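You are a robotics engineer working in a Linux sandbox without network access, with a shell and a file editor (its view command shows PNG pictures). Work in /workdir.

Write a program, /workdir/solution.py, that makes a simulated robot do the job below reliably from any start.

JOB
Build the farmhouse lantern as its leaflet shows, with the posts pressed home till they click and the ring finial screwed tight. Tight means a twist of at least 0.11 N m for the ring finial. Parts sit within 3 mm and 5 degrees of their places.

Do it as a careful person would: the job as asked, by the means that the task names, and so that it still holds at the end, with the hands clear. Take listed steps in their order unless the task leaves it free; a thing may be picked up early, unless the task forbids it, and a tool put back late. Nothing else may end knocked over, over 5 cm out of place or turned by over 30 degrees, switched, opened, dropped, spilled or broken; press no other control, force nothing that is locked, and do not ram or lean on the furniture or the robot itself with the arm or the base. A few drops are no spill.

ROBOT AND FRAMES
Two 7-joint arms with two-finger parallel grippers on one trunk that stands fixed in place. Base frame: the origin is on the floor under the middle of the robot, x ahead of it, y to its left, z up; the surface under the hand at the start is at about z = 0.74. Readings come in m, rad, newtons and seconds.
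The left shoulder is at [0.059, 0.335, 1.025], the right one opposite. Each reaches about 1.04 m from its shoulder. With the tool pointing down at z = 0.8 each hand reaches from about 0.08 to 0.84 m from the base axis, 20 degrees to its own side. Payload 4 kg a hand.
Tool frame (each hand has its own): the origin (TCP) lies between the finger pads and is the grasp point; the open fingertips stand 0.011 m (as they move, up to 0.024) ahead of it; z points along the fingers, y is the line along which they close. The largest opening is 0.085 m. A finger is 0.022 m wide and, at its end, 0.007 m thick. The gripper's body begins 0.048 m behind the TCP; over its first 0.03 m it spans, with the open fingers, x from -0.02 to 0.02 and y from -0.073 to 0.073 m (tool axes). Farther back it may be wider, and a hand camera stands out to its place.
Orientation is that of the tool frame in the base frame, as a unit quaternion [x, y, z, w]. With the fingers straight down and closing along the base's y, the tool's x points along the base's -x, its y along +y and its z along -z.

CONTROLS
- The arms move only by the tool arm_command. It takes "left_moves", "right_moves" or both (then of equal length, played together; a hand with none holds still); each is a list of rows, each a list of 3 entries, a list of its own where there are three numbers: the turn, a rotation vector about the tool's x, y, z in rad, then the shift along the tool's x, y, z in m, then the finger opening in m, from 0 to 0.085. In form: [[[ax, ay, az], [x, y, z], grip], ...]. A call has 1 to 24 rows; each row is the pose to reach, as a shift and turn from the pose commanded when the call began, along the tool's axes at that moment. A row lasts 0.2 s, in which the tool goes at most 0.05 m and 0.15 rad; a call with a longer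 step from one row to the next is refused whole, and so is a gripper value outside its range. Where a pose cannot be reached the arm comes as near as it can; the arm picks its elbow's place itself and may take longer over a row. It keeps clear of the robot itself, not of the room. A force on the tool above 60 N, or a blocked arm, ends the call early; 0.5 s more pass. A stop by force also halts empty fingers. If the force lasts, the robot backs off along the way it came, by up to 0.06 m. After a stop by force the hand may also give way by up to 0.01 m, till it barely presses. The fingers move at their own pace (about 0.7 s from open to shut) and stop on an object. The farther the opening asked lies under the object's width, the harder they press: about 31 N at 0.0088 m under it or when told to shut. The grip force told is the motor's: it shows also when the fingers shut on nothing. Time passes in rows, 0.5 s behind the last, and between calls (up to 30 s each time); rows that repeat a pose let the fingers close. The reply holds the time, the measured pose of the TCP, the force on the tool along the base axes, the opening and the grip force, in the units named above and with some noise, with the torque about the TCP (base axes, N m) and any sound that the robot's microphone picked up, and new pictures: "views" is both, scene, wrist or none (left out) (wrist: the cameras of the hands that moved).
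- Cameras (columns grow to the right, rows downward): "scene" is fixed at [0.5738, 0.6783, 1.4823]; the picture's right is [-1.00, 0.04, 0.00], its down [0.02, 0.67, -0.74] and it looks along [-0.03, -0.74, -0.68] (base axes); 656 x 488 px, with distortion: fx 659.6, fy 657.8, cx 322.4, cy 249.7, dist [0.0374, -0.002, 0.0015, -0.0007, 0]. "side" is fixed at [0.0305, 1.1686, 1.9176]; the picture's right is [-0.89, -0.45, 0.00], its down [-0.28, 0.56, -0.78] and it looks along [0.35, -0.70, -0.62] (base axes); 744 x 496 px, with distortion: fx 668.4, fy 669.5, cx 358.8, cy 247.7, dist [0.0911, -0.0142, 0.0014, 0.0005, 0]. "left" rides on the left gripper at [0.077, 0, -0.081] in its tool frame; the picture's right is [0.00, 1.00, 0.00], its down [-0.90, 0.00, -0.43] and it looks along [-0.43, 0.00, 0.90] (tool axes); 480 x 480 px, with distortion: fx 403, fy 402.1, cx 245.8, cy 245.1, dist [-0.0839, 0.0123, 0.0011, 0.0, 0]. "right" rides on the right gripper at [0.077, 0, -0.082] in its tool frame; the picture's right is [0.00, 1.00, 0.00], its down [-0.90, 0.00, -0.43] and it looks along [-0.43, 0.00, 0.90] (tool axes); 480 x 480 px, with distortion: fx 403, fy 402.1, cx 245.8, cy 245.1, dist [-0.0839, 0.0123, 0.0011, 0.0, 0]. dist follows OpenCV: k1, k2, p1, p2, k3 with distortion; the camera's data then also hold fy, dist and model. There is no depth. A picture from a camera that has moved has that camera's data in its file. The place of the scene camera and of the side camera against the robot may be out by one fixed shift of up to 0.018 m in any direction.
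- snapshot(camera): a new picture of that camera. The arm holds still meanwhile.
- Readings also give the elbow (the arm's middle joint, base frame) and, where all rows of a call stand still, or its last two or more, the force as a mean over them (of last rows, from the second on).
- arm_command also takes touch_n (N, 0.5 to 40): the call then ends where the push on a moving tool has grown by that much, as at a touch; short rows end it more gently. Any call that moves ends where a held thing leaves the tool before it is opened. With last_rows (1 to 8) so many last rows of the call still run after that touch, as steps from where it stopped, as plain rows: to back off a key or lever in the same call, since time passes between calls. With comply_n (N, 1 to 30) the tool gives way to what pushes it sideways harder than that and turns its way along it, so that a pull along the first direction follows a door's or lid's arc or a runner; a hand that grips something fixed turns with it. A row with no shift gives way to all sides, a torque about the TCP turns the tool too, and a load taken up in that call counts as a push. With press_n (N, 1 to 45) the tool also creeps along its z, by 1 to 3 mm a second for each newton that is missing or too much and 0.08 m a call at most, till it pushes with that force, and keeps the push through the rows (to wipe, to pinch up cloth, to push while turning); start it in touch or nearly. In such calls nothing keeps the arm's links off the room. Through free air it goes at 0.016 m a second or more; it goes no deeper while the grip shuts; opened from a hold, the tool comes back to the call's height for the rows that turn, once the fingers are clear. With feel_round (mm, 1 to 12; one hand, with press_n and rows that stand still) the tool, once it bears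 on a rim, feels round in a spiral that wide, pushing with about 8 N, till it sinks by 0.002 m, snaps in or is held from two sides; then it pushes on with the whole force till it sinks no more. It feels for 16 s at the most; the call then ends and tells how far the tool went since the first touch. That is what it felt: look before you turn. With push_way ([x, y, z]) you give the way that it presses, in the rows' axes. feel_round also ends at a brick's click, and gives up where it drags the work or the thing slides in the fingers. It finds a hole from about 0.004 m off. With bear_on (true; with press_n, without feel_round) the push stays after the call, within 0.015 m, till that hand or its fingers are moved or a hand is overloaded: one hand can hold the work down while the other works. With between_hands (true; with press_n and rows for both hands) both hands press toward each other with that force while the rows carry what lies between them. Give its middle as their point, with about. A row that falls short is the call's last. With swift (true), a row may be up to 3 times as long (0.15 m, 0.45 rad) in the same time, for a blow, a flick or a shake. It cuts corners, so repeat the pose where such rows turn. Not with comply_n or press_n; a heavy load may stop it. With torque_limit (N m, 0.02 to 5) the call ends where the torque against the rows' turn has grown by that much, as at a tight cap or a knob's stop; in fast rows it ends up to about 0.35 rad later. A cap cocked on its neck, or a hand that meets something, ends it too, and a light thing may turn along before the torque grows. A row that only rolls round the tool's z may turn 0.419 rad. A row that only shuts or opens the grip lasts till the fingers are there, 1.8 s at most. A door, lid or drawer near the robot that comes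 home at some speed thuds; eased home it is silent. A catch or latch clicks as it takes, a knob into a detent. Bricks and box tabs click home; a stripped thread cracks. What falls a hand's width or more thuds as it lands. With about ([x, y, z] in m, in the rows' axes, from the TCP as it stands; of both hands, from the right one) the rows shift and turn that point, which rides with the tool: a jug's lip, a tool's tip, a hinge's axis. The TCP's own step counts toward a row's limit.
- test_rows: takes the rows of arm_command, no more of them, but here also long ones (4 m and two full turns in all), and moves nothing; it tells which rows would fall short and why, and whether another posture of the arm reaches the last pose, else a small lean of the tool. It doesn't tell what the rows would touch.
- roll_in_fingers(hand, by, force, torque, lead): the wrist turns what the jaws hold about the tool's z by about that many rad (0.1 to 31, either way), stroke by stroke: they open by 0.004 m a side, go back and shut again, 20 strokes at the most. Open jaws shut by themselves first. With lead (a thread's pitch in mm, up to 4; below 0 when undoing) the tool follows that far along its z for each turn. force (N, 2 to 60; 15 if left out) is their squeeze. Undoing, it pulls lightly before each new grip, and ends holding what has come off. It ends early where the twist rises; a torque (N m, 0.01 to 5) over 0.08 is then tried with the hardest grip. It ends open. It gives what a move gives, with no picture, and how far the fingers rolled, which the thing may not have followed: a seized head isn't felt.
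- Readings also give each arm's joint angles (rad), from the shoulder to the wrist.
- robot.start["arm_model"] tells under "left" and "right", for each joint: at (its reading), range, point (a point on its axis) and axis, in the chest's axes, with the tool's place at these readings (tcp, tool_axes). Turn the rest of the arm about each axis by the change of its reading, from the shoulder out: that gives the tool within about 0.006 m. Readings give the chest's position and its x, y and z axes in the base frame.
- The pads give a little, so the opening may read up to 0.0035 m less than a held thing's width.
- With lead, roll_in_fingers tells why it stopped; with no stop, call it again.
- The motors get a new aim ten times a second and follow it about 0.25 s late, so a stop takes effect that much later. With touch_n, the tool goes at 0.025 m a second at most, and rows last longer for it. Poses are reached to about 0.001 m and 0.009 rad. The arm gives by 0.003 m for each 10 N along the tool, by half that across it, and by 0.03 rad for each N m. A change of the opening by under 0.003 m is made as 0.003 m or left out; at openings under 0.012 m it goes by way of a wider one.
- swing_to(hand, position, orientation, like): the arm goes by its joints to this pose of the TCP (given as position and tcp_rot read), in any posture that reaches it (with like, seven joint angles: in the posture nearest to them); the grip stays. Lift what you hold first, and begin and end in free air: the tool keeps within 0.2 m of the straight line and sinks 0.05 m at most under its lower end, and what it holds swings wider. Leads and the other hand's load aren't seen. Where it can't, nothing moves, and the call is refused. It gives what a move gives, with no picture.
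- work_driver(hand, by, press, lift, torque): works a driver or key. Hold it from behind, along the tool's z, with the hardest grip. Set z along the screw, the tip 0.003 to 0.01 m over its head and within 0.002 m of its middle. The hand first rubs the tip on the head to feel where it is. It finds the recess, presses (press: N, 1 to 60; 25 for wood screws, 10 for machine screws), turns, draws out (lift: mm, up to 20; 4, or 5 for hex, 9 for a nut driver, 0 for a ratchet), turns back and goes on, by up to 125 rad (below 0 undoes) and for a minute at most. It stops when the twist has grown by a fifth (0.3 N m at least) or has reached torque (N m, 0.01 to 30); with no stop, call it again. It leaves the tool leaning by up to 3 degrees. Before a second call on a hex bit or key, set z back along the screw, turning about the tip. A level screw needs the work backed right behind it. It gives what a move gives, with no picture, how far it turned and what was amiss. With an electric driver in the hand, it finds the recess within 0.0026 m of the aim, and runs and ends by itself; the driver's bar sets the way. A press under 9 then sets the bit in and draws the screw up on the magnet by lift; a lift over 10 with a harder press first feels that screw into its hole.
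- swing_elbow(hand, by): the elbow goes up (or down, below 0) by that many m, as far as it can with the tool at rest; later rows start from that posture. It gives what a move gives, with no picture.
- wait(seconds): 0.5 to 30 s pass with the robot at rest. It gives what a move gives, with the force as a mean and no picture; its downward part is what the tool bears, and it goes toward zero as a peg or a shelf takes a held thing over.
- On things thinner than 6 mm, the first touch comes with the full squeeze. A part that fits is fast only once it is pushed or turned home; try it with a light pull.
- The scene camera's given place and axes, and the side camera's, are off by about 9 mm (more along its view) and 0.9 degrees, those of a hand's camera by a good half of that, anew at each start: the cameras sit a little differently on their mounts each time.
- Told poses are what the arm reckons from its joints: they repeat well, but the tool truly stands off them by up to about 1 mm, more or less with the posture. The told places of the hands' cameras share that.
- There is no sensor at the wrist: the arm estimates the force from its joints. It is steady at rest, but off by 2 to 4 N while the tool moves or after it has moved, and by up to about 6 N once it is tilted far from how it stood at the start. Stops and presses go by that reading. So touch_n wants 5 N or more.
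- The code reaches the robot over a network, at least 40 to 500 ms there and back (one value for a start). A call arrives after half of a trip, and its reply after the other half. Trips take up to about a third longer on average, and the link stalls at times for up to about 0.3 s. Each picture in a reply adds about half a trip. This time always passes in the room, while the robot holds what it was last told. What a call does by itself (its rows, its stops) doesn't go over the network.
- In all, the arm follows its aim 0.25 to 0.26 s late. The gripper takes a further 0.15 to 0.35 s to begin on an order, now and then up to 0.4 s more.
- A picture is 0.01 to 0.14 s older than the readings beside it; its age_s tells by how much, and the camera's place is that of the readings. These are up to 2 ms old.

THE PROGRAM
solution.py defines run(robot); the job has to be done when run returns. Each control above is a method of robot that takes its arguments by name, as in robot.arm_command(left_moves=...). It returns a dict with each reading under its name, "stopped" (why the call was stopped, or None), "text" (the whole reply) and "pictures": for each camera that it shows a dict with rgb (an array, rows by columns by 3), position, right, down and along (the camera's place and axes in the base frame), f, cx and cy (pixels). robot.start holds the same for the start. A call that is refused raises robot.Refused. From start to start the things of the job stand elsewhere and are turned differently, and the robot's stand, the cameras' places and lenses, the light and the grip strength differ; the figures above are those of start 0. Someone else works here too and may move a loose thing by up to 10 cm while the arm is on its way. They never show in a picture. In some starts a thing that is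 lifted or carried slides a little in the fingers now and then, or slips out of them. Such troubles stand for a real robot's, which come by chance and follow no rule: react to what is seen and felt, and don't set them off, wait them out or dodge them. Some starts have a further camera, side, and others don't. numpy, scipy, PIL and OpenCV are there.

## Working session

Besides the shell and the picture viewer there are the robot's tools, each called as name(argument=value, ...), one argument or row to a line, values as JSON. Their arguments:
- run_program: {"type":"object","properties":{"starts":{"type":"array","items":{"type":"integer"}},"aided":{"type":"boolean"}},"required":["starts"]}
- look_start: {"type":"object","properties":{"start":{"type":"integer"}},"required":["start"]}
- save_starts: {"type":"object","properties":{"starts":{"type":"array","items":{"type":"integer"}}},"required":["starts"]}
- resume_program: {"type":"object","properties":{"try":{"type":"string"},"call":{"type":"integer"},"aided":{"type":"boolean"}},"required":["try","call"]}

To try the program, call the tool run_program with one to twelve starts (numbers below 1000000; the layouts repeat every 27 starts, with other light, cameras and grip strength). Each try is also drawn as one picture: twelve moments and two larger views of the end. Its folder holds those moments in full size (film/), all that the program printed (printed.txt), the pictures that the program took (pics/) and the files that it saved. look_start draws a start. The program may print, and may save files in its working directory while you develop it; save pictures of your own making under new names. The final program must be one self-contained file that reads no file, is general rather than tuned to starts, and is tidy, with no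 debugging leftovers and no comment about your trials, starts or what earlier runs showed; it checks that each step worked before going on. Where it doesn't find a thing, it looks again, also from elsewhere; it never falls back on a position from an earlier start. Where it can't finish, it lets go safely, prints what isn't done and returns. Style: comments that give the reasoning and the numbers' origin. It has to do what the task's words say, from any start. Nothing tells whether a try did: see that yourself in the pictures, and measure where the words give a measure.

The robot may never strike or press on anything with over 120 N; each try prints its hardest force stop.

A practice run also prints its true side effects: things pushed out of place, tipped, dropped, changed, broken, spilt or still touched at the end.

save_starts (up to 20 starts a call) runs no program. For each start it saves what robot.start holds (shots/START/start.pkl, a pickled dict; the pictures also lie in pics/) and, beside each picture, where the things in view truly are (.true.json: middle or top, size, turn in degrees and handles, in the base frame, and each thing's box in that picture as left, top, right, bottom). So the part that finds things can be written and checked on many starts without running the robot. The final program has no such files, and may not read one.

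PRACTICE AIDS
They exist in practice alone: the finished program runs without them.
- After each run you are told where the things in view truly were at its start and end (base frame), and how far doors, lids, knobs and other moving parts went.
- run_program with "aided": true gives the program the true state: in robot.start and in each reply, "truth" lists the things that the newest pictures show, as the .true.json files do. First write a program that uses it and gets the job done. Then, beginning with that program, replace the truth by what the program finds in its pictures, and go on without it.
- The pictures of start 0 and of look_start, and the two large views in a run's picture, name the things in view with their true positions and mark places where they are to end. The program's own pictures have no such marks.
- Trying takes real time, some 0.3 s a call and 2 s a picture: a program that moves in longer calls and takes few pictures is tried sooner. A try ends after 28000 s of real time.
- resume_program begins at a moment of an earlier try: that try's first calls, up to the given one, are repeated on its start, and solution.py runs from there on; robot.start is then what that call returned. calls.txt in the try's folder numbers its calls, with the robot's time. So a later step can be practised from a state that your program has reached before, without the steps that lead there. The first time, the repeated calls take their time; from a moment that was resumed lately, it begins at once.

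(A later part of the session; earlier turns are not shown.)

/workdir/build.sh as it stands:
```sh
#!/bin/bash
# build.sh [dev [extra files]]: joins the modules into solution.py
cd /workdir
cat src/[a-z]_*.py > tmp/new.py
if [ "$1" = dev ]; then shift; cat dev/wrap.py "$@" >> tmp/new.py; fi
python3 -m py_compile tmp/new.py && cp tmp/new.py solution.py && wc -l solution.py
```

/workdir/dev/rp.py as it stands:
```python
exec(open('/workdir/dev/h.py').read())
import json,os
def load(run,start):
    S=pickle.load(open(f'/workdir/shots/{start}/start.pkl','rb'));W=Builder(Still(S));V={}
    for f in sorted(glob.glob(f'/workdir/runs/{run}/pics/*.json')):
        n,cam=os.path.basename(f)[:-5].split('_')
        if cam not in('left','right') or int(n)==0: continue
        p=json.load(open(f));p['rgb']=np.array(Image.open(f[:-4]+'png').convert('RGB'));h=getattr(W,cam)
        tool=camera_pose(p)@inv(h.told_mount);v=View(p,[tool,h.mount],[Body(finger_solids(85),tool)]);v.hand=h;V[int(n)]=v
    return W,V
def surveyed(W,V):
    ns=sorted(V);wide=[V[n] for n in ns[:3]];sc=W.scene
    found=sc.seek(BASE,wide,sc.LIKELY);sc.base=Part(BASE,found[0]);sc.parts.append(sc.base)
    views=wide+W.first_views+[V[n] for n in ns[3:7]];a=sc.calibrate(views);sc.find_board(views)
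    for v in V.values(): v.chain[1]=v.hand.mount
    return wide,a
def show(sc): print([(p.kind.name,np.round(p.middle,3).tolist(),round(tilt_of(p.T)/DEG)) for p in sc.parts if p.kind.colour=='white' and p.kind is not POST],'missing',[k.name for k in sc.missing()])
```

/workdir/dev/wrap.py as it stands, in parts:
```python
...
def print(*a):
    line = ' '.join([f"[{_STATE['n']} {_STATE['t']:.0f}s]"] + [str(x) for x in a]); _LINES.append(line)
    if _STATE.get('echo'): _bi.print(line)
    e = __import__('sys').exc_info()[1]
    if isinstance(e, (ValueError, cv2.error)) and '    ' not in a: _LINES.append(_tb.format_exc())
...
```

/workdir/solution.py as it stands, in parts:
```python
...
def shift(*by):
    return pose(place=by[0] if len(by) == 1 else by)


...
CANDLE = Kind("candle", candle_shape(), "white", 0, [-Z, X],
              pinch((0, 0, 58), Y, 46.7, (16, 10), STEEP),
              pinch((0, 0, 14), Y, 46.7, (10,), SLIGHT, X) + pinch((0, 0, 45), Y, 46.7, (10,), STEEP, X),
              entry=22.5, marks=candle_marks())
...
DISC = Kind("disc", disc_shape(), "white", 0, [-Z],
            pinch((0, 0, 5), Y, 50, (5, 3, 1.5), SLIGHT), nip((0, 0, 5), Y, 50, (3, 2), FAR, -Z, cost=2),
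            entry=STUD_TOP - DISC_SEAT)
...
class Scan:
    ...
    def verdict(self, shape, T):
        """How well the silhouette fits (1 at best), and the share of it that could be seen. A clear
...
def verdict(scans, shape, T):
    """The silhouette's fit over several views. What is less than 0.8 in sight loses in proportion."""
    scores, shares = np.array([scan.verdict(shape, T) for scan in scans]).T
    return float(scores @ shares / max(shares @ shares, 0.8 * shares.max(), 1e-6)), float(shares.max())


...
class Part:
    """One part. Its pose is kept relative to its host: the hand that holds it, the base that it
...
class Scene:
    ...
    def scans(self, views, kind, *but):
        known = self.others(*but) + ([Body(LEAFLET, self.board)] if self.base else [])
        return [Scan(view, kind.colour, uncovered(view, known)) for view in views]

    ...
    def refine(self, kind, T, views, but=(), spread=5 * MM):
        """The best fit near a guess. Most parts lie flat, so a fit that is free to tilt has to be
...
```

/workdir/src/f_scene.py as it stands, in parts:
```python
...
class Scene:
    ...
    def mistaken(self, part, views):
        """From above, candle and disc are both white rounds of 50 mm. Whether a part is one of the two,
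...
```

```bash
cd /workdir && cat > dev/s73.py <<'EOF'
exec(open('/workdir/dev/rp.py').read())
for st in eval(sys.argv[1]):
    W,V=load(f'036_start{st}',st);wide,a=surveyed(W,V);sc=W.scene
    truth=json.load(open(f'/workdir/shots/{st}/pics/000_scene.true.json'));truth=truth if isinstance(truth,list) else truth['things']
    ns=sorted(V);out=[]
    for kind,nm in ((CANDLE,'pillar candle'),(DISC,'roof disc')):
        t=[t for t in truth if t['name']==nm]
        if not t: continue
        t=t[0];p=Part(kind,sc.refine(kind,shift(np.array(t['centre'])-kind.shape.middle),wide).T);sc.parts.append(p)
        for views in (wide,[V[n] for n in ns[3:7]]):
            T,e,_=sc.refine(kind,p.T,views,[p]);s,sh=verdict(sc.scans(views,kind,p),kind.shape,T)
            out.append(f"{kind.name} t{t['tilt']} {s+e:.2f}/{sh:.2f} {sc.mistaken(p,views)}")
    print(st,out,flush=True)
EOF
(OMP_NUM_THREADS=1 timeout 150 python3 dev/s73.py "[353,354,357,359,360,362]" & OMP_NUM_THREADS=1 timeout 150 python3 dev/s73.py "[364,365,366,368,371]"; wait); ./build.sh; diff old/solution_036.py solution.py
```

```text
364 ['candle t0 1.55/0.84 False', 'candle t0 1.69/1.00 False', 'disc t0 1.65/1.00 False', 'disc t0 1.76/1.00 False']
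353 ['candle t0 1.67/0.90 False', 'candle t0 1.52/0.97 False', 'disc t0 1.78/1.00 False', 'disc t0 1.80/1.00 False']
365 ['candle t0 1.59/0.85 False', 'candle t0 1.28/0.93 False', 'disc t0 1.67/1.00 False', 'disc t0 1.75/1.00 False']
354 ['candle t0 1.51/0.85 False', 'candle t0 1.31/0.79 False', 'disc t0 1.48/0.82 False', 'disc t0 1.75/1.00 False']
366 ['candle t0 1.47/0.84 False', 'candle t0 0.98/0.97 True', 'disc t0 1.67/1.00 False', 'disc t0 1.77/1.00 False']
357 ['candle t0 1.44/0.86 False', 'candle t0 1.65/1.00 False', 'disc t0 1.44/0.65 False', 'disc t0 1.78/1.00 False']
368 ['candle t0 1.56/0.89 False', 'candle t0 1.53/1.00 False', 'disc t0 1.58/1.00 False', 'disc t0 1.68/1.00 False']
359 ['candle t0 1.39/0.63 False', 'candle t0 1.60/0.80 False', 'disc t0 1.68/1.00 False', 'disc t0 1.74/1.00 False']
371 ['candle t0 1.71/1.00 False', 'candle t0 1.46/0.95 False', 'disc t0 1.71/1.00 False', 'disc t0 1.72/1.00 False']
360 ['candle t0 1.61/1.00 False', 'candle t0 1.68/1.00 False', 'disc t0 1.52/0.71 False', 'disc t0 1.74/1.00 False']
362 ['candle t0 1.37/0.68 False', 'candle t0 1.47/0.80 False', 'disc t0 1.55/0.82 False', 'disc t0 1.74/1.00 False']
3041 solution.py
1635a1636,1644
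>     def mistaken(self, part, views):
>         """From above, candle and disc are both white rounds of 50 mm. Whether a part is one of the two,
>         and views that have it in sight don't bear it out."""
>         if part.kind not in (CANDLE, DISC):
>             return False
>         T, edges, _ = self.refine(part.kind, part.T, views, [part])
>         score, share = verdict(self.scans(views, part.kind, part), part.kind.shape, T)
>         return share > 0.6 and score + edges < self.LIKELY
> 
2359c2368
<                 if any(scene.gone(part, view) for view in lot):
---
>                 if any(scene.gone(part, view) for view in lot) or scene.mistaken(part, views):
```

run_program(
  starts=[361,379,381,384,386,388,391,395,397,400,402,404],
)

```text
start 361: the program ran to its end; ended at 1376 s after 746 calls; force stops 0; side effects: none; picture: runs/040_start361/film.png
truly, at the start (base frame, m): candle holder middle [0.459, -0.157, 0.761], turned -154.0 degrees; boxwood candle ring middle [0.63, -0.205, 0.757], turned -90.0 degrees; pillar candle middle [0.737, -0.105, 0.788], turned -173.0 degrees; cross panel middle [0.525, 0.305, 0.813], turned -90.0 degrees; cross panel middle [0.59, 0.305, 0.813], turned -90.0 degrees; cross panel middle [0.655, 0.305, 0.813], turned -90.0 degrees; cross panel middle [0.72, 0.305, 0.813], turned -90.0 degrees; top frame middle [0.804, -0.346, 0.754], turned 73.0 degrees; lantern roof middle [0.477, -0.352, 0.79], turned -145.0 degrees; roof disc middle [0.505, 0.103, 0.762], turned -90.0 degrees; corner post middle [0.525, 0.175, 0.83], turned -90.0 degrees; corner post middle [0.59, 0.175, 0.83], turned -90.0 degrees; corner post middle [0.655, 0.175, 0.83], turned -90.0 degrees; corner post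 middle [0.72, 0.175, 0.83], turned -90.0 degrees; ring finial middle [0.61, -0.118, 0.756], turned 177.0 degrees; lantern base middle [0.61, -0.015, 0.761], turned -90.0 degrees
truly, at the end (base frame, m): candle holder middle [0.611, -0.015, 0.774], turned 142.0 degrees; boxwood candle ring middle [0.612, -0.016, 0.781], turned -89.0 degrees; pillar candle middle [0.611, -0.016, 0.804], turned -158.0 degrees; cross panel middle [0.558, -0.016, 0.837], turned -90.0 degrees; cross panel middle [0.611, 0.037, 0.837], turned 0.0 degrees; cross panel middle [0.61, -0.068, 0.837], turned 0.0 degrees; cross panel middle [0.663, -0.016, 0.837], turned -90.0 degrees; top frame middle [0.611, -0.016, 0.909], turned 90.0 degrees; lantern roof middle [0.611, -0.016, 0.949], turned 179.0 degrees; roof disc middle [0.612, -0.016, 0.978], turned -121.0 degrees; corner post middle [0.559, 0.037, 0.838], turned -90.0 degrees; corner post middle [0.663, 0.037, 0.838], turned -90.0 degrees; corner post middle [0.559, -0.067, 0.838], turned -90.0 degrees; corner post middle [0.663, -0.067, 0.838], turned -89.0 degrees; ring finial middle [0.611, -0.016, 1.01], turned 121.0 degrees
done: finding the parts
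candle holder: the candle holder is no longer where it was
done: candle holder
done: wreath
done: centring the wreath
done: candle
done: making room round the base
done: post 1
done: pressing post 1 home
done: post 2
done: pressing post 2 home
done: post 3
done: pressing post 3 home
done: post 4
done: pressing post 4 home
done: panel 1
done: panel 2
done: panel 3
done: panel 4
done: top frame
done: roof
done: disc
done: ring finial
The lantern is built.

start 379: the program ran to its end; ended at 1285 s after 680 calls; force stops 0; side effects: none; picture: runs/040_start379/film.png
truly, at the start (base frame, m): candle holder middle [0.571, -0.225, 0.762], turned 104.0 degrees; boxwood candle ring middle [0.68, -0.205, 0.757], turned -90.0 degrees; pillar candle middle [0.8, -0.019, 0.788], turned -154.0 degrees; cross panel middle [0.575, 0.305, 0.813], turned -90.0 degrees; cross panel middle [0.64, 0.305, 0.813], turned -90.0 degrees; cross panel middle [0.705, 0.305, 0.813], turned -90.0 degrees; cross panel middle [0.77, 0.305, 0.813], turned -90.0 degrees; top frame middle [0.828, -0.343, 0.758], turned -24.0 degrees; lantern roof middle [0.582, -0.399, 0.79], turned -127.0 degrees; roof disc middle [0.555, 0.103, 0.762], turned -90.0 degrees; corner post middle [0.575, 0.175, 0.83], turned -90.0 degrees; corner post middle [0.64, 0.175, 0.83], turned -90.0 degrees; corner post middle [0.705, 0.175, 0.83], turned -90.0 degrees; corner post middle [0.77, 0.175, 0.83], turned -90.0 degrees; ring finial middle [0.503, -0.137, 0.752], turned -140.0 degrees; lantern base middle [0.66, -0.015, 0.761], turned -90.0 degrees
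truly, at the end (base frame, m): candle holder middle [0.661, -0.016, 0.774], turned 117.0 degrees; boxwood candle ring middle [0.659, -0.017, 0.781], turned -61.0 degrees; pillar candle middle [0.661, -0.015, 0.804], turned 175.0 degrees; cross panel middle [0.712, -0.019, 0.837], turned -91.0 degrees; cross panel middle [0.661, 0.035, 0.837], turned -2.0 degrees; cross panel middle [0.659, -0.069, 0.837], turned -1.0 degrees; cross panel middle [0.608, -0.016, 0.837], turned -91.0 degrees; top frame middle [0.66, -0.017, 0.909], turned -92.0 degrees; lantern roof middle [0.659, -0.017, 0.949], turned -92.0 degrees; roof disc middle [0.659, -0.018, 0.978], turned -32.0 degrees; corner post middle [0.61, 0.036, 0.838], turned -91.0 degrees; corner post middle [0.607, -0.068, 0.838], turned -91.0 degrees; corner post middle [0.714, 0.034, 0.838], turned -91.0 degrees; corner post middle [0.711, -0.07, 0.838], turned -92.0 degrees; ring finial middle [0.659, -0.017, 1.01], turned 116.0 degrees
done: finding the parts
done: candle holder
done: wreath
done: centring the wreath
done: candle
done: making room round the base
done: post 1
done: pressing post 1 home
done: post 2
done: pressing post 2 home
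done: post 3
done: pressing post 3 home
done: post 4
done: pressing post 4 home
done: panel 1
done: panel 2
done: panel 3
done: panel 4
done: top frame
done: roof
done: disc
done: ring finial
The lantern is built.

start 381: the program ran to its end; ended at 1364 s after 751 calls; force stops 0; side effects: none; picture: runs/040_start381/film.png
truly, at the start (base frame, m): candle holder middle [0.534, -0.233, 0.762], turned 167.0 degrees; boxwood candle ring middle [0.63, -0.205, 0.757], turned -90.0 degrees; pillar candle middle [0.742, -0.148, 0.788], turned -173.0 degrees; cross panel middle [0.525, 0.305, 0.813], turned -90.0 degrees; cross panel middle [0.59, 0.305, 0.813], turned -90.0 degrees; cross panel middle [0.655, 0.305, 0.813], turned -90.0 degrees; cross panel middle [0.72, 0.305, 0.813], turned -90.0 degrees; top frame middle [0.68, -0.389, 0.76], turned 6.0 degrees; lantern roof middle [0.45, -0.355, 0.788], turned -78.0 degrees; roof disc middle [0.505, 0.103, 0.762], turned -90.0 degrees; corner post middle [0.525, 0.175, 0.83], turned -90.0 degrees; corner post middle [0.59, 0.175, 0.83], turned -90.0 degrees; corner post middle [0.655, 0.175, 0.83], turned -90.0 degrees; corner post middle [0.72, 0.175, 0.83], turned -90.0 degrees; ring finial middle [0.572, -0.315, 0.756], turned 121.0 degrees; lantern base middle [0.61, -0.015, 0.761], turned -90.0 degrees
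truly, at the end (base frame, m): candle holder middle [0.61, -0.016, 0.774], turned 178.0 degrees; boxwood candle ring middle [0.609, -0.016, 0.781], turned -75.0 degrees; pillar candle middle [0.61, -0.016, 0.804], turned -156.0 degrees; cross panel middle [0.559, -0.015, 0.837], turned -90.0 degrees; cross panel middle [0.611, 0.036, 0.837], turned 0.0 degrees; cross panel middle [0.611, -0.068, 0.837], turned 0.0 degrees; cross panel middle [0.662, -0.016, 0.837], turned -90.0 degrees; top frame middle [0.61, -0.016, 0.909], turned 0.0 degrees; lantern roof middle [0.61, -0.017, 0.949], turned 180.0 degrees; roof disc middle [0.61, -0.016, 0.978], turned -121.0 degrees; corner post middle [0.559, 0.037, 0.838], turned -90.0 degrees; corner post middle [0.663, 0.037, 0.838], turned -90.0 degrees; corner post middle [0.558, -0.067, 0.838], turned -90.0 degrees; corner post middle [0.663, -0.067, 0.838], turned -90.0 degrees; ring finial middle [0.61, -0.017, 1.01], turned 117.0 degrees
done: finding the parts
candle holder: the candle holder is no longer where it was
done: candle holder
done: wreath
done: centring the wreath
done: candle
done: making room round the base
done: post 1
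done: pressing post 1 home
done: post 2
done: pressing post 2 home
done: post 3
done: pressing post 3 home
done: post 4
done: pressing post 4 home
done: panel 1
done: panel 2
done: panel 3
done: panel 4
done: top frame
done: roof
done: disc
done: ring finial
The lantern is built.

start 384: the program ran to its end; ended at 1259 s after 689 calls; force stops 0; side effects: none; picture: runs/040_start384/film.png
truly, at the start (base frame, m): candle holder middle [0.508, -0.236, 0.762], turned -105.0 degrees; boxwood candle ring middle [0.63, -0.205, 0.757], turned -90.0 degrees; pillar candle middle [0.737, -0.063, 0.788], turned -83.0 degrees; cross panel middle [0.525, 0.305, 0.813], turned -90.0 degrees; cross panel middle [0.59, 0.305, 0.813], turned -90.0 degrees; cross panel middle [0.655, 0.305, 0.813], turned -90.0 degrees; cross panel middle [0.72, 0.305, 0.813], turned -90.0 degrees; top frame middle [0.762, -0.356, 0.76], turned -11.0 degrees; lantern roof middle [0.47, -0.389, 0.79], turned 89.0 degrees; roof disc middle [0.505, 0.103, 0.762], turned -90.0 degrees; corner post middle [0.525, 0.175, 0.83], turned -90.0 degrees; corner post middle [0.59, 0.175, 0.83], turned -90.0 degrees; corner post middle [0.655, 0.175, 0.83], turned -90.0 degrees; corner post middle [0.72, 0.175, 0.83], turned -90.0 degrees; ring finial middle [0.604, -0.335, 0.756], turned 129.0 degrees; lantern base middle [0.61, -0.015, 0.761], turned -90.0 degrees
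truly, at the end (base frame, m): candle holder middle [0.611, -0.015, 0.774], turned -90.0 degrees; boxwood candle ring middle [0.61, -0.015, 0.781], turned -75.0 degrees; pillar candle middle [0.611, -0.014, 0.804], turned -68.0 degrees; cross panel middle [0.558, -0.014, 0.837], turned -90.0 degrees; cross panel middle [0.61, -0.067, 0.837], turned -1.0 degrees; cross panel middle [0.611, 0.037, 0.837], turned 0.0 degrees; cross panel middle [0.662, -0.015, 0.837], turned -90.0 degrees; top frame middle [0.611, -0.015, 0.909], turned -1.0 degrees; lantern roof middle [0.611, -0.015, 0.949], turned 88.0 degrees; roof disc middle [0.61, -0.015, 0.978], turned -122.0 degrees; corner post middle [0.559, 0.038, 0.838], turned -91.0 degrees; corner post middle [0.663, 0.037, 0.838], turned -90.0 degrees; corner post middle [0.559, -0.066, 0.838], turned -91.0 degrees; corner post middle [0.663, -0.067, 0.838], turned -89.0 degrees; ring finial middle [0.611, -0.015, 1.01], turned 115.0 degrees
done: finding the parts
done: candle holder
done: wreath
done: centring the wreath
done: candle
done: making room round the base
done: post 1
done: pressing post 1 home
done: post 2
done: pressing post 2 home
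done: post 3
done: pressing post 3 home
done: post 4
done: pressing post 4 home
done: panel 1
done: panel 2
done: panel 3
done: panel 4
done: top frame
done: roof
done: disc
done: ring finial
The lantern is built.

start 386: the program ran to its end; ended at 1472 s after 772 calls; force stops 0; side effects: none; picture: runs/040_start386/film.png
truly, at the start (base frame, m): candle holder middle [0.534, -0.291, 0.762], turned -114.0 degrees; boxwood candle ring middle [0.742, -0.256, 0.757], turned 116.0 degrees; pillar candle middle [0.802, -0.103, 0.788], turned -150.0 degrees; cross panel middle [0.575, 0.255, 0.813], turned -90.0 degrees; cross panel middle [0.64, 0.255, 0.813], turned -90.0 degrees; cross panel middle [0.705, 0.255, 0.813], turned -90.0 degrees; cross panel middle [0.77, 0.255, 0.813], turned -90.0 degrees; top frame middle [0.795, -0.441, 0.759], turned -16.0 degrees; lantern roof middle [0.595, -0.42, 0.79], turned 144.0 degrees; roof disc middle [0.555, 0.053, 0.762], turned -90.0 degrees; corner post middle [0.575, 0.125, 0.83], turned -90.0 degrees; corner post middle [0.64, 0.125, 0.83], turned -90.0 degrees; corner post middle [0.705, 0.125, 0.83], turned -90.0 degrees; corner post middle [0.77, 0.125, 0.83], turned -90.0 degrees; ring finial middle [0.59, -0.18, 0.756], turned -18.0 degrees; lantern base middle [0.66, -0.065, 0.761], turned -90.0 degrees
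truly, at the end (base frame, m): candle holder middle [0.661, -0.065, 0.774], turned -85.0 degrees; boxwood candle ring middle [0.661, -0.064, 0.781], turned 131.0 degrees; pillar candle middle [0.66, -0.066, 0.804], turned -135.0 degrees; cross panel middle [0.712, -0.066, 0.837], turned -90.0 degrees; cross panel middle [0.661, -0.117, 0.837], turned 0.0 degrees; cross panel middle [0.608, -0.066, 0.837], turned -90.0 degrees; cross panel middle [0.661, -0.014, 0.837], turned 0.0 degrees; top frame middle [0.66, -0.066, 0.909], turned 0.0 degrees; lantern roof middle [0.66, -0.066, 0.949], turned 179.0 degrees; roof disc middle [0.659, -0.067, 0.978], turned -47.0 degrees; corner post middle [0.608, -0.013, 0.838], turned -91.0 degrees; corner post middle [0.608, -0.117, 0.838], turned -91.0 degrees; corner post middle [0.712, -0.014, 0.838], turned -90.0 degrees; corner post middle [0.712, -0.118, 0.838], turned -90.0 degrees; ring finial middle [0.66, -0.066, 1.01], turned 103.0 degrees
done: finding the parts
done: candle holder
done: wreath
done: centring the wreath
done: candle
done: making room round the base
done: post 1
done: pressing post 1 home
done: post 2
done: pressing post 2 home
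done: post 3
done: pressing post 3 home
done: post 4
done: pressing post 4 home
done: panel 1
panel 2: the panel is no longer where it was
done: panel 2
done: panel 3
done: panel 4
done: top frame
done: roof
done: disc
done: ring finial
The lantern is built.

start 388: the program ran to its end; ended at 1372 s after 696 calls; force stops 0; side effects: none; picture: runs/040_start388/film.png
truly, at the start (base frame, m): candle holder middle [0.459, -0.157, 0.761], turned -154.0 degrees; boxwood candle ring middle [0.63, -0.205, 0.757], turned -90.0 degrees; pillar candle middle [0.737, -0.105, 0.788], turned -173.0 degrees; cross panel middle [0.525, 0.305, 0.813], turned -90.0 degrees; cross panel middle [0.59, 0.305, 0.813], turned -90.0 degrees; cross panel middle [0.655, 0.305, 0.813], turned -90.0 degrees; cross panel middle [0.72, 0.305, 0.813], turned -90.0 degrees; top frame middle [0.804, -0.346, 0.754], turned 73.0 degrees; lantern roof middle [0.477, -0.352, 0.79], turned -145.0 degrees; roof disc middle [0.505, 0.103, 0.762], turned -90.0 degrees; corner post middle [0.525, 0.175, 0.83], turned -90.0 degrees; corner post middle [0.59, 0.175, 0.83], turned -90.0 degrees; corner post middle [0.655, 0.175, 0.83], turned -90.0 degrees; corner post middle [0.72, 0.175, 0.83], turned -90.0 degrees; ring finial middle [0.61, -0.118, 0.756], turned 177.0 degrees; lantern base middle [0.61, -0.015, 0.761], turned -90.0 degrees
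truly, at the end (base frame, m): candle holder middle [0.611, -0.015, 0.774], turned 155.0 degrees; boxwood candle ring middle [0.611, -0.016, 0.781], turned -90.0 degrees; pillar candle middle [0.612, -0.016, 0.804], turned -158.0 degrees; cross panel middle [0.559, -0.014, 0.837], turned -90.0 degrees; cross panel middle [0.611, 0.037, 0.837], turned 0.0 degrees; cross panel middle [0.61, -0.067, 0.837], turned 0.0 degrees; cross panel middle [0.663, -0.016, 0.837], turned -90.0 degrees; top frame middle [0.61, -0.015, 0.909], turned 89.0 degrees; lantern roof middle [0.61, -0.015, 0.949], turned 178.0 degrees; roof disc middle [0.611, -0.015, 0.978], turned -123.0 degrees; corner post middle [0.559, 0.037, 0.838], turned -90.0 degrees; corner post middle [0.663, 0.037, 0.838], turned -90.0 degrees; corner post middle [0.558, -0.067, 0.838], turned -90.0 degrees; corner post middle [0.662, -0.067, 0.838], turned -89.0 degrees; ring finial middle [0.61, -0.015, 1.01], turned 114.0 degrees
done: finding the parts
done: candle holder
done: wreath
done: centring the wreath
done: candle
done: making room round the base
done: post 1
done: pressing post 1 home
done: post 2
done: pressing post 2 home
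done: post 3
done: pressing post 3 home
done: post 4
done: pressing post 4 home
done: panel 1
done: panel 2
done: panel 3
done: panel 4
done: top frame
done: roof
done: disc
done: ring finial
The lantern is built.

start 391: the program ran to its end; ended at 1432 s after 745 calls; force stops 0; side effects: none; picture: runs/040_start391/film.png
truly, at the start (base frame, m): candle holder middle [0.525, -0.286, 0.762], turned -64.0 degrees; boxwood candle ring middle [0.724, -0.247, 0.757], turned -10.0 degrees; pillar candle middle [0.784, -0.118, 0.788], turned -21.0 degrees; cross panel middle [0.575, 0.255, 0.813], turned -90.0 degrees; cross panel middle [0.64, 0.255, 0.813], turned -90.0 degrees; cross panel middle [0.705, 0.255, 0.813], turned -90.0 degrees; cross panel middle [0.77, 0.255, 0.813], turned -90.0 degrees; top frame middle [0.749, -0.494, 0.758], turned 39.0 degrees; lantern roof middle [0.549, -0.497, 0.789], turned -129.0 degrees; roof disc middle [0.555, 0.053, 0.762], turned -90.0 degrees; corner post middle [0.575, 0.125, 0.83], turned -90.0 degrees; corner post middle [0.64, 0.125, 0.83], turned -90.0 degrees; corner post middle [0.705, 0.125, 0.83], turned -90.0 degrees; corner post middle [0.77, 0.125, 0.83], turned -90.0 degrees; ring finial middle [0.528, -0.189, 0.756], turned -146.0 degrees; lantern base middle [0.66, -0.065, 0.761], turned -90.0 degrees
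truly, at the end (base frame, m): candle holder middle [0.66, -0.065, 0.774], turned -33.0 degrees; boxwood candle ring middle [0.66, -0.065, 0.781], turned 4.0 degrees; pillar candle middle [0.661, -0.065, 0.804], turned -6.0 degrees; cross panel middle [0.712, -0.064, 0.837], turned -90.0 degrees; cross panel middle [0.66, -0.013, 0.837], turned 0.0 degrees; cross panel middle [0.66, -0.117, 0.837], turned 0.0 degrees; cross panel middle [0.609, -0.065, 0.837], turned -90.0 degrees; top frame middle [0.66, -0.065, 0.909], turned 90.0 degrees; lantern roof middle [0.659, -0.065, 0.949], turned -91.0 degrees; roof disc middle [0.66, -0.065, 0.978], turned -46.0 degrees; corner post middle [0.608, -0.013, 0.838], turned -91.0 degrees; corner post middle [0.608, -0.117, 0.838], turned -90.0 degrees; corner post middle [0.712, -0.013, 0.838], turned -91.0 degrees; corner post middle [0.712, -0.117, 0.838], turned -90.0 degrees; ring finial middle [0.659, -0.065, 1.01], turned 93.0 degrees
done: finding the parts
done: candle holder
done: wreath
done: centring the wreath
done: candle
done: making room round the base
done: post 1
done: pressing post 1 home
done: post 2
done: pressing post 2 home
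done: post 3
done: pressing post 3 home
done: post 4
done: pressing post 4 home
done: panel 1
done: panel 2
panel 3: stopped in row 6 (left hand): the held thing left the tool; the commanded pose is now the measured one
done: panel 3
done: panel 4
done: top frame
done: roof
done: disc
done: ring finial
The lantern is built.

start 395: the program ran to its end; ended at 2266 s after 930 calls; force stops 0; side effects: none; picture: runs/040_start395/film.png
truly, at the start (base frame, m): candle holder middle [0.543, -0.334, 0.762], turned 88.0 degrees; boxwood candle ring middle [0.694, -0.258, 0.757], turned 36.0 degrees; pillar candle middle [0.735, -0.035, 0.788], turned -20.0 degrees; cross panel middle [0.525, 0.205, 0.813], turned -90.0 degrees; cross panel middle [0.59, 0.205, 0.813], turned -90.0 degrees; cross panel middle [0.655, 0.205, 0.813], turned -90.0 degrees; cross panel middle [0.72, 0.205, 0.813], turned -90.0 degrees; top frame middle [0.779, -0.432, 0.758], turned 119.0 degrees; lantern roof middle [0.522, -0.483, 0.79], turned 28.0 degrees; roof disc middle [0.505, 0.003, 0.762], turned -90.0 degrees; corner post middle [0.525, 0.075, 0.83], turned -90.0 degrees; corner post middle [0.59, 0.075, 0.83], turned -90.0 degrees; corner post middle [0.655, 0.075, 0.83], turned -90.0 degrees; corner post middle [0.72, 0.075, 0.83], turned -90.0 degrees; ring finial middle [0.645, -0.396, 0.756], turned -23.0 degrees; lantern base middle [0.61, -0.115, 0.761], turned -90.0 degrees
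truly, at the end (base frame, m): candle holder middle [0.612, -0.115, 0.774], turned 102.0 degrees; boxwood candle ring middle [0.611, -0.115, 0.781], turned 52.0 degrees; pillar candle middle [0.612, -0.115, 0.804], turned 8.0 degrees; cross panel middle [0.663, -0.115, 0.837], turned -90.0 degrees; cross panel middle [0.559, -0.115, 0.837], turned -90.0 degrees; cross panel middle [0.612, -0.062, 0.837], turned 0.0 degrees; cross panel middle [0.611, -0.167, 0.837], turned 0.0 degrees; top frame middle [0.612, -0.115, 0.909], turned 90.0 degrees; lantern roof middle [0.612, -0.115, 0.949], turned 89.0 degrees; roof disc middle [0.612, -0.116, 0.978], turned -47.0 degrees; corner post middle [0.559, -0.063, 0.838], turned -90.0 degrees; corner post middle [0.559, -0.167, 0.838], turned 180.0 degrees; corner post middle [0.663, -0.063, 0.838], turned -90.0 degrees; corner post middle [0.663, -0.167, 0.838], turned -90.0 degrees; ring finial middle [0.612, -0.115, 1.01], turned 134.0 degrees
done: finding the parts
done: candle holder
done: wreath
done: centring the wreath
candle: no candle is to be seen
candle: no candle is to be seen
candle: no candle is to be seen
candle: no candle is to be seen
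done: candle
done: making room round the base
done: post 1
done: pressing post 1 home
done: post 2
done: pressing post 2 home
done: post 3
done: pressing post 3 home
done: post 4
done: pressing post 4 home
done: panel 1
done: panel 2
done: panel 3
done: panel 4
done: top frame
done: roof
done: disc
done: ring finial
The lantern is built.

start 397: the program ran to its end; ended at 1350 s after 708 calls; force stops 0; side effects: none; picture: runs/040_start397/film.png
truly, at the start (base frame, m): candle holder middle [0.537, -0.203, 0.762], turned -72.0 degrees; boxwood candle ring middle [0.63, -0.155, 0.757], turned -90.0 degrees; pillar candle middle [0.729, 0.015, 0.788], turned 147.0 degrees; cross panel middle [0.525, 0.355, 0.813], turned -90.0 degrees; cross panel middle [0.59, 0.355, 0.813], turned -90.0 degrees; cross panel middle [0.655, 0.355, 0.813], turned -90.0 degrees; cross panel middle [0.72, 0.355, 0.813], turned -90.0 degrees; top frame middle [0.781, -0.281, 0.757], turned -85.0 degrees; lantern roof middle [0.502, -0.372, 0.79], turned -111.0 degrees; roof disc middle [0.505, 0.153, 0.762], turned -90.0 degrees; corner post middle [0.525, 0.225, 0.83], turned -90.0 degrees; corner post middle [0.59, 0.225, 0.83], turned -90.0 degrees; corner post middle [0.655, 0.225, 0.83], turned -90.0 degrees; corner post middle [0.72, 0.225, 0.83], turned -90.0 degrees; ring finial middle [0.497, -0.031, 0.756], turned -76.0 degrees; lantern base middle [0.61, 0.035, 0.761], turned -90.0 degrees
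truly, at the end (base frame, m): candle holder middle [0.611, 0.034, 0.774], turned -74.0 degrees; boxwood candle ring middle [0.61, 0.034, 0.781], turned -61.0 degrees; pillar candle middle [0.611, 0.033, 0.804], turned 146.0 degrees; cross panel middle [0.663, 0.034, 0.837], turned -90.0 degrees; cross panel middle [0.61, 0.086, 0.837], turned 180.0 degrees; cross panel middle [0.611, -0.018, 0.837], turned 180.0 degrees; cross panel middle [0.558, 0.034, 0.837], turned 90.0 degrees; top frame middle [0.61, 0.034, 0.909], turned -91.0 degrees; lantern roof middle [0.61, 0.034, 0.949], turned -91.0 degrees; roof disc middle [0.61, 0.033, 0.978], turned -120.0 degrees; corner post middle [0.663, 0.086, 0.838], turned -90.0 degrees; corner post middle [0.662, -0.018, 0.838], turned -89.0 degrees; corner post middle [0.559, 0.087, 0.838], turned -90.0 degrees; corner post middle [0.558, -0.018, 0.838], turned -90.0 degrees; ring finial middle [0.61, 0.034, 1.01], turned 57.0 degrees
done: finding the parts
candle holder: the candle holder is no longer where it was
done: candle holder
done: wreath
done: centring the wreath
done: candle
done: making room round the base
done: post 1
done: pressing post 1 home
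done: post 2
done: pressing post 2 home
done: post 3
done: pressing post 3 home
done: post 4
done: pressing post 4 home
done: panel 1
done: panel 2
done: panel 3
done: panel 4
done: top frame
done: roof
done: disc
done: ring finial
The lantern is built.

start 400: the program ran to its end; ended at 1347 s after 743 calls; force stops 0; side effects: none; picture: runs/040_start400/film.png
truly, at the start (base frame, m): candle holder middle [0.503, -0.292, 0.759], turned -109.0 degrees; boxwood candle ring middle [0.68, -0.255, 0.757], turned -90.0 degrees; pillar candle middle [0.78, -0.167, 0.788], turned 89.0 degrees; cross panel middle [0.575, 0.255, 0.813], turned -90.0 degrees; cross panel middle [0.64, 0.255, 0.813], turned -90.0 degrees; cross panel middle [0.705, 0.255, 0.813], turned -90.0 degrees; cross panel middle [0.77, 0.255, 0.813], turned -90.0 degrees; top frame middle [0.783, -0.387, 0.763], turned -89.0 degrees; lantern roof middle [0.576, -0.502, 0.788], turned 3.0 degrees; roof disc middle [0.555, 0.053, 0.762], turned -90.0 degrees; corner post middle [0.575, 0.125, 0.83], turned -90.0 degrees; corner post middle [0.64, 0.125, 0.83], turned -90.0 degrees; corner post middle [0.705, 0.125, 0.83], turned -90.0 degrees; corner post middle [0.77, 0.125, 0.83], turned -90.0 degrees; ring finial middle [0.592, -0.172, 0.756], turned 151.0 degrees; lantern base middle [0.66, -0.065, 0.761], turned -90.0 degrees
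truly, at the end (base frame, m): candle holder middle [0.66, -0.065, 0.774], turned -132.0 degrees; boxwood candle ring middle [0.66, -0.065, 0.781], turned -76.0 degrees; pillar candle middle [0.66, -0.065, 0.804], turned 103.0 degrees; cross panel middle [0.712, -0.064, 0.837], turned -90.0 degrees; cross panel middle [0.66, -0.013, 0.837], turned 0.0 degrees; cross panel middle [0.659, -0.117, 0.837], turned 0.0 degrees; cross panel middle [0.608, -0.065, 0.837], turned -90.0 degrees; top frame middle [0.659, -0.065, 0.909], turned 0.0 degrees; lantern roof middle [0.659, -0.066, 0.949], turned 89.0 degrees; roof disc middle [0.659, -0.066, 0.978], turned -45.0 degrees; corner post middle [0.608, -0.013, 0.838], turned -90.0 degrees; corner post middle [0.712, -0.013, 0.838], turned -90.0 degrees; corner post middle [0.608, -0.117, 0.838], turned -91.0 degrees; corner post middle [0.712, -0.117, 0.838], turned -90.0 degrees; ring finial middle [0.659, -0.066, 1.01], turned 106.0 degrees
done: finding the parts
done: candle holder
done: wreath
done: centring the wreath
done: candle
done: making room round the base
done: post 1
done: pressing post 1 home
done: post 2
done: pressing post 2 home
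done: post 3
done: pressing post 3 home
done: post 4
done: pressing post 4 home
done: panel 1
done: panel 2
done: panel 3
done: panel 4
done: top frame
done: roof
done: disc
done: ring finial
The lantern is built.

start 402: the program ran to its end; ended at 1339 s after 675 calls; force stops 0; side effects: none; picture: runs/040_start402/film.png
truly, at the start (base frame, m): candle holder middle [0.496, -0.183, 0.762], turned -90.0 degrees; boxwood candle ring middle [0.612, -0.12, 0.757], turned -136.0 degrees; pillar candle middle [0.747, -0.083, 0.788], turned -150.0 degrees; cross panel middle [0.525, 0.355, 0.813], turned -90.0 degrees; cross panel middle [0.59, 0.355, 0.813], turned -90.0 degrees; cross panel middle [0.655, 0.355, 0.813], turned -90.0 degrees; cross panel middle [0.72, 0.355, 0.813], turned -90.0 degrees; top frame middle [0.685, -0.299, 0.763], turned -172.0 degrees; lantern roof middle [0.502, -0.327, 0.79], turned -62.0 degrees; roof disc middle [0.505, 0.153, 0.762], turned -90.0 degrees; corner post middle [0.525, 0.225, 0.83], turned -90.0 degrees; corner post middle [0.59, 0.225, 0.83], turned -90.0 degrees; corner post middle [0.655, 0.225, 0.83], turned -90.0 degrees; corner post middle [0.72, 0.225, 0.83], turned -90.0 degrees; ring finial middle [0.487, -0.034, 0.756], turned -62.0 degrees; lantern base middle [0.61, 0.035, 0.761], turned -90.0 degrees
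truly, at the end (base frame, m): candle holder middle [0.611, 0.035, 0.774], turned -76.0 degrees; boxwood candle ring middle [0.61, 0.036, 0.781], turned -106.0 degrees; pillar candle middle [0.61, 0.035, 0.804], turned -133.0 degrees; cross panel middle [0.663, 0.034, 0.837], turned -90.0 degrees; cross panel middle [0.611, 0.086, 0.837], turned 180.0 degrees; cross panel middle [0.61, -0.018, 0.837], turned 180.0 degrees; cross panel middle [0.558, 0.034, 0.837], turned 90.0 degrees; top frame middle [0.61, 0.034, 0.909], turned 180.0 degrees; lantern roof middle [0.61, 0.034, 0.949], turned -91.0 degrees; roof disc middle [0.609, 0.033, 0.978], turned -122.0 degrees; corner post middle [0.663, 0.086, 0.838], turned -90.0 degrees; corner post middle [0.662, -0.018, 0.838], turned -90.0 degrees; corner post middle [0.559, 0.086, 0.838], turned -90.0 degrees; corner post middle [0.558, -0.018, 0.838], turned -90.0 degrees; ring finial middle [0.61, 0.034, 1.01], turned 62.0 degrees
done: finding the parts
done: candle holder
done: wreath
done: centring the wreath
done: candle
done: making room round the base
done: post 1
done: pressing post 1 home
done: post 2
done: pressing post 2 home
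done: post 3
done: pressing post 3 home
done: post 4
done: pressing post 4 home
done: panel 1
done: panel 2
done: panel 3
done: panel 4
done: top frame
done: roof
done: disc
done: ring finial
The lantern is built.

start 404: the program ran to its end; ended at 1722 s after 803 calls; force stops 0; side effects: none; picture: runs/040_start404/film.png
truly, at the start (base frame, m): candle holder middle [0.666, -0.44, 0.762], turned 131.0 degrees; boxwood candle ring middle [0.719, -0.251, 0.757], turned -21.0 degrees; pillar candle middle [0.77, -0.041, 0.788], turned -174.0 degrees; cross panel middle [0.575, 0.255, 0.813], turned -90.0 degrees; cross panel middle [0.64, 0.255, 0.813], turned -90.0 degrees; cross panel middle [0.705, 0.255, 0.813], turned -90.0 degrees; cross panel middle [0.77, 0.255, 0.813], turned -90.0 degrees; top frame middle [0.814, -0.428, 0.759], turned 46.0 degrees; lantern roof middle [0.535, -0.439, 0.79], turned 175.0 degrees; roof disc middle [0.555, 0.053, 0.762], turned -90.0 degrees; corner post middle [0.575, 0.125, 0.83], turned -90.0 degrees; corner post middle [0.64, 0.125, 0.83], turned -90.0 degrees; corner post middle [0.705, 0.125, 0.83], turned -90.0 degrees; corner post middle [0.77, 0.125, 0.83], turned -90.0 degrees; ring finial middle [0.596, -0.185, 0.756], turned 84.0 degrees; lantern base middle [0.66, -0.065, 0.761], turned -90.0 degrees
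truly, at the end (base frame, m): candle holder middle [0.66, -0.065, 0.774], turned 177.0 degrees; boxwood candle ring middle [0.661, -0.066, 0.781], turned -6.0 degrees; pillar candle middle [0.66, -0.065, 0.804], turned -109.0 degrees; cross panel middle [0.712, -0.065, 0.837], turned -90.0 degrees; cross panel middle [0.661, -0.013, 0.837], turned 0.0 degrees; cross panel middle [0.661, -0.118, 0.837], turned 0.0 degrees; cross panel middle [0.608, -0.066, 0.837], turned -90.0 degrees; top frame middle [0.66, -0.066, 0.909], turned -1.0 degrees; lantern roof middle [0.66, -0.066, 0.949], turned 179.0 degrees; roof disc middle [0.66, -0.066, 0.978], turned -46.0 degrees; corner post middle [0.608, -0.013, 0.838], turned -90.0 degrees; corner post middle [0.608, -0.117, 0.838], turned -90.0 degrees; corner post middle [0.712, -0.013, 0.838], turned -90.0 degrees; corner post middle [0.712, -0.117, 0.838], turned -90.0 degrees; ring finial middle [0.66, -0.066, 1.01], turned 105.0 degrees
done: finding the parts
done: candle holder
done: wreath
done: centring the wreath
candle: stopped (right hand): the held thing left the tool; the commanded pose is now the measured one
candle: no candle is to be seen
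done: candle
done: making room round the base
done: post 1
done: pressing post 1 home
done: post 2
done: pressing post 2 home
done: post 3
done: pressing post 3 home
done: post 4
done: pressing post 4 home
done: panel 1
done: panel 2
done: panel 3
done: panel 4
done: top frame
done: roof
done: disc
done: ring finial
The lantern is built.
```

```bash
cd /workdir && cmp solution.py runs/040_start404/solution.py && echo "same as run" && python3 -m py_compile solution.py && grep -nE "open\(|pickle|truth|imwrite|\.save\(" solution.py | head; grep -hvE "^done|lantern is built" runs/040_start*/printed.txt | cut -c1-70 | sort | uniq -c; grep -l "lantern is built" runs/040_start*/printed.txt | wc -l
```

```text
same as run
      3 candle holder: the candle holder is no longer where it was
      5 candle: no candle is to be seen
      1 candle: stopped (right hand): the held thing left the tool; the comman
      1 panel 2: the panel is no longer where it was
      1 panel 3: stopped in row 6 (left hand): the held thing left the tool; t
12
```

View /workdir/runs/040_start404/film.png

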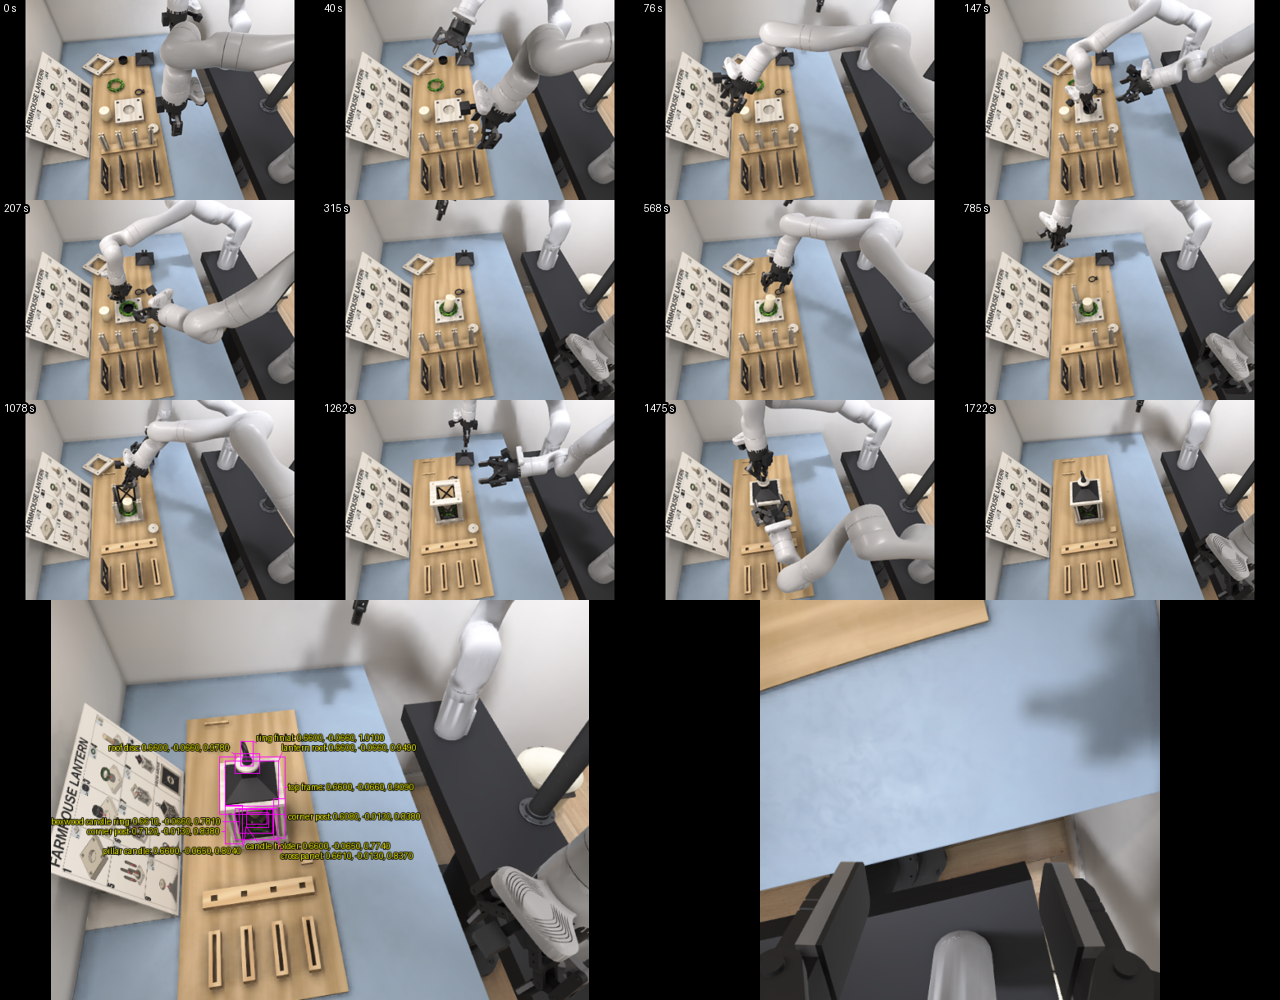

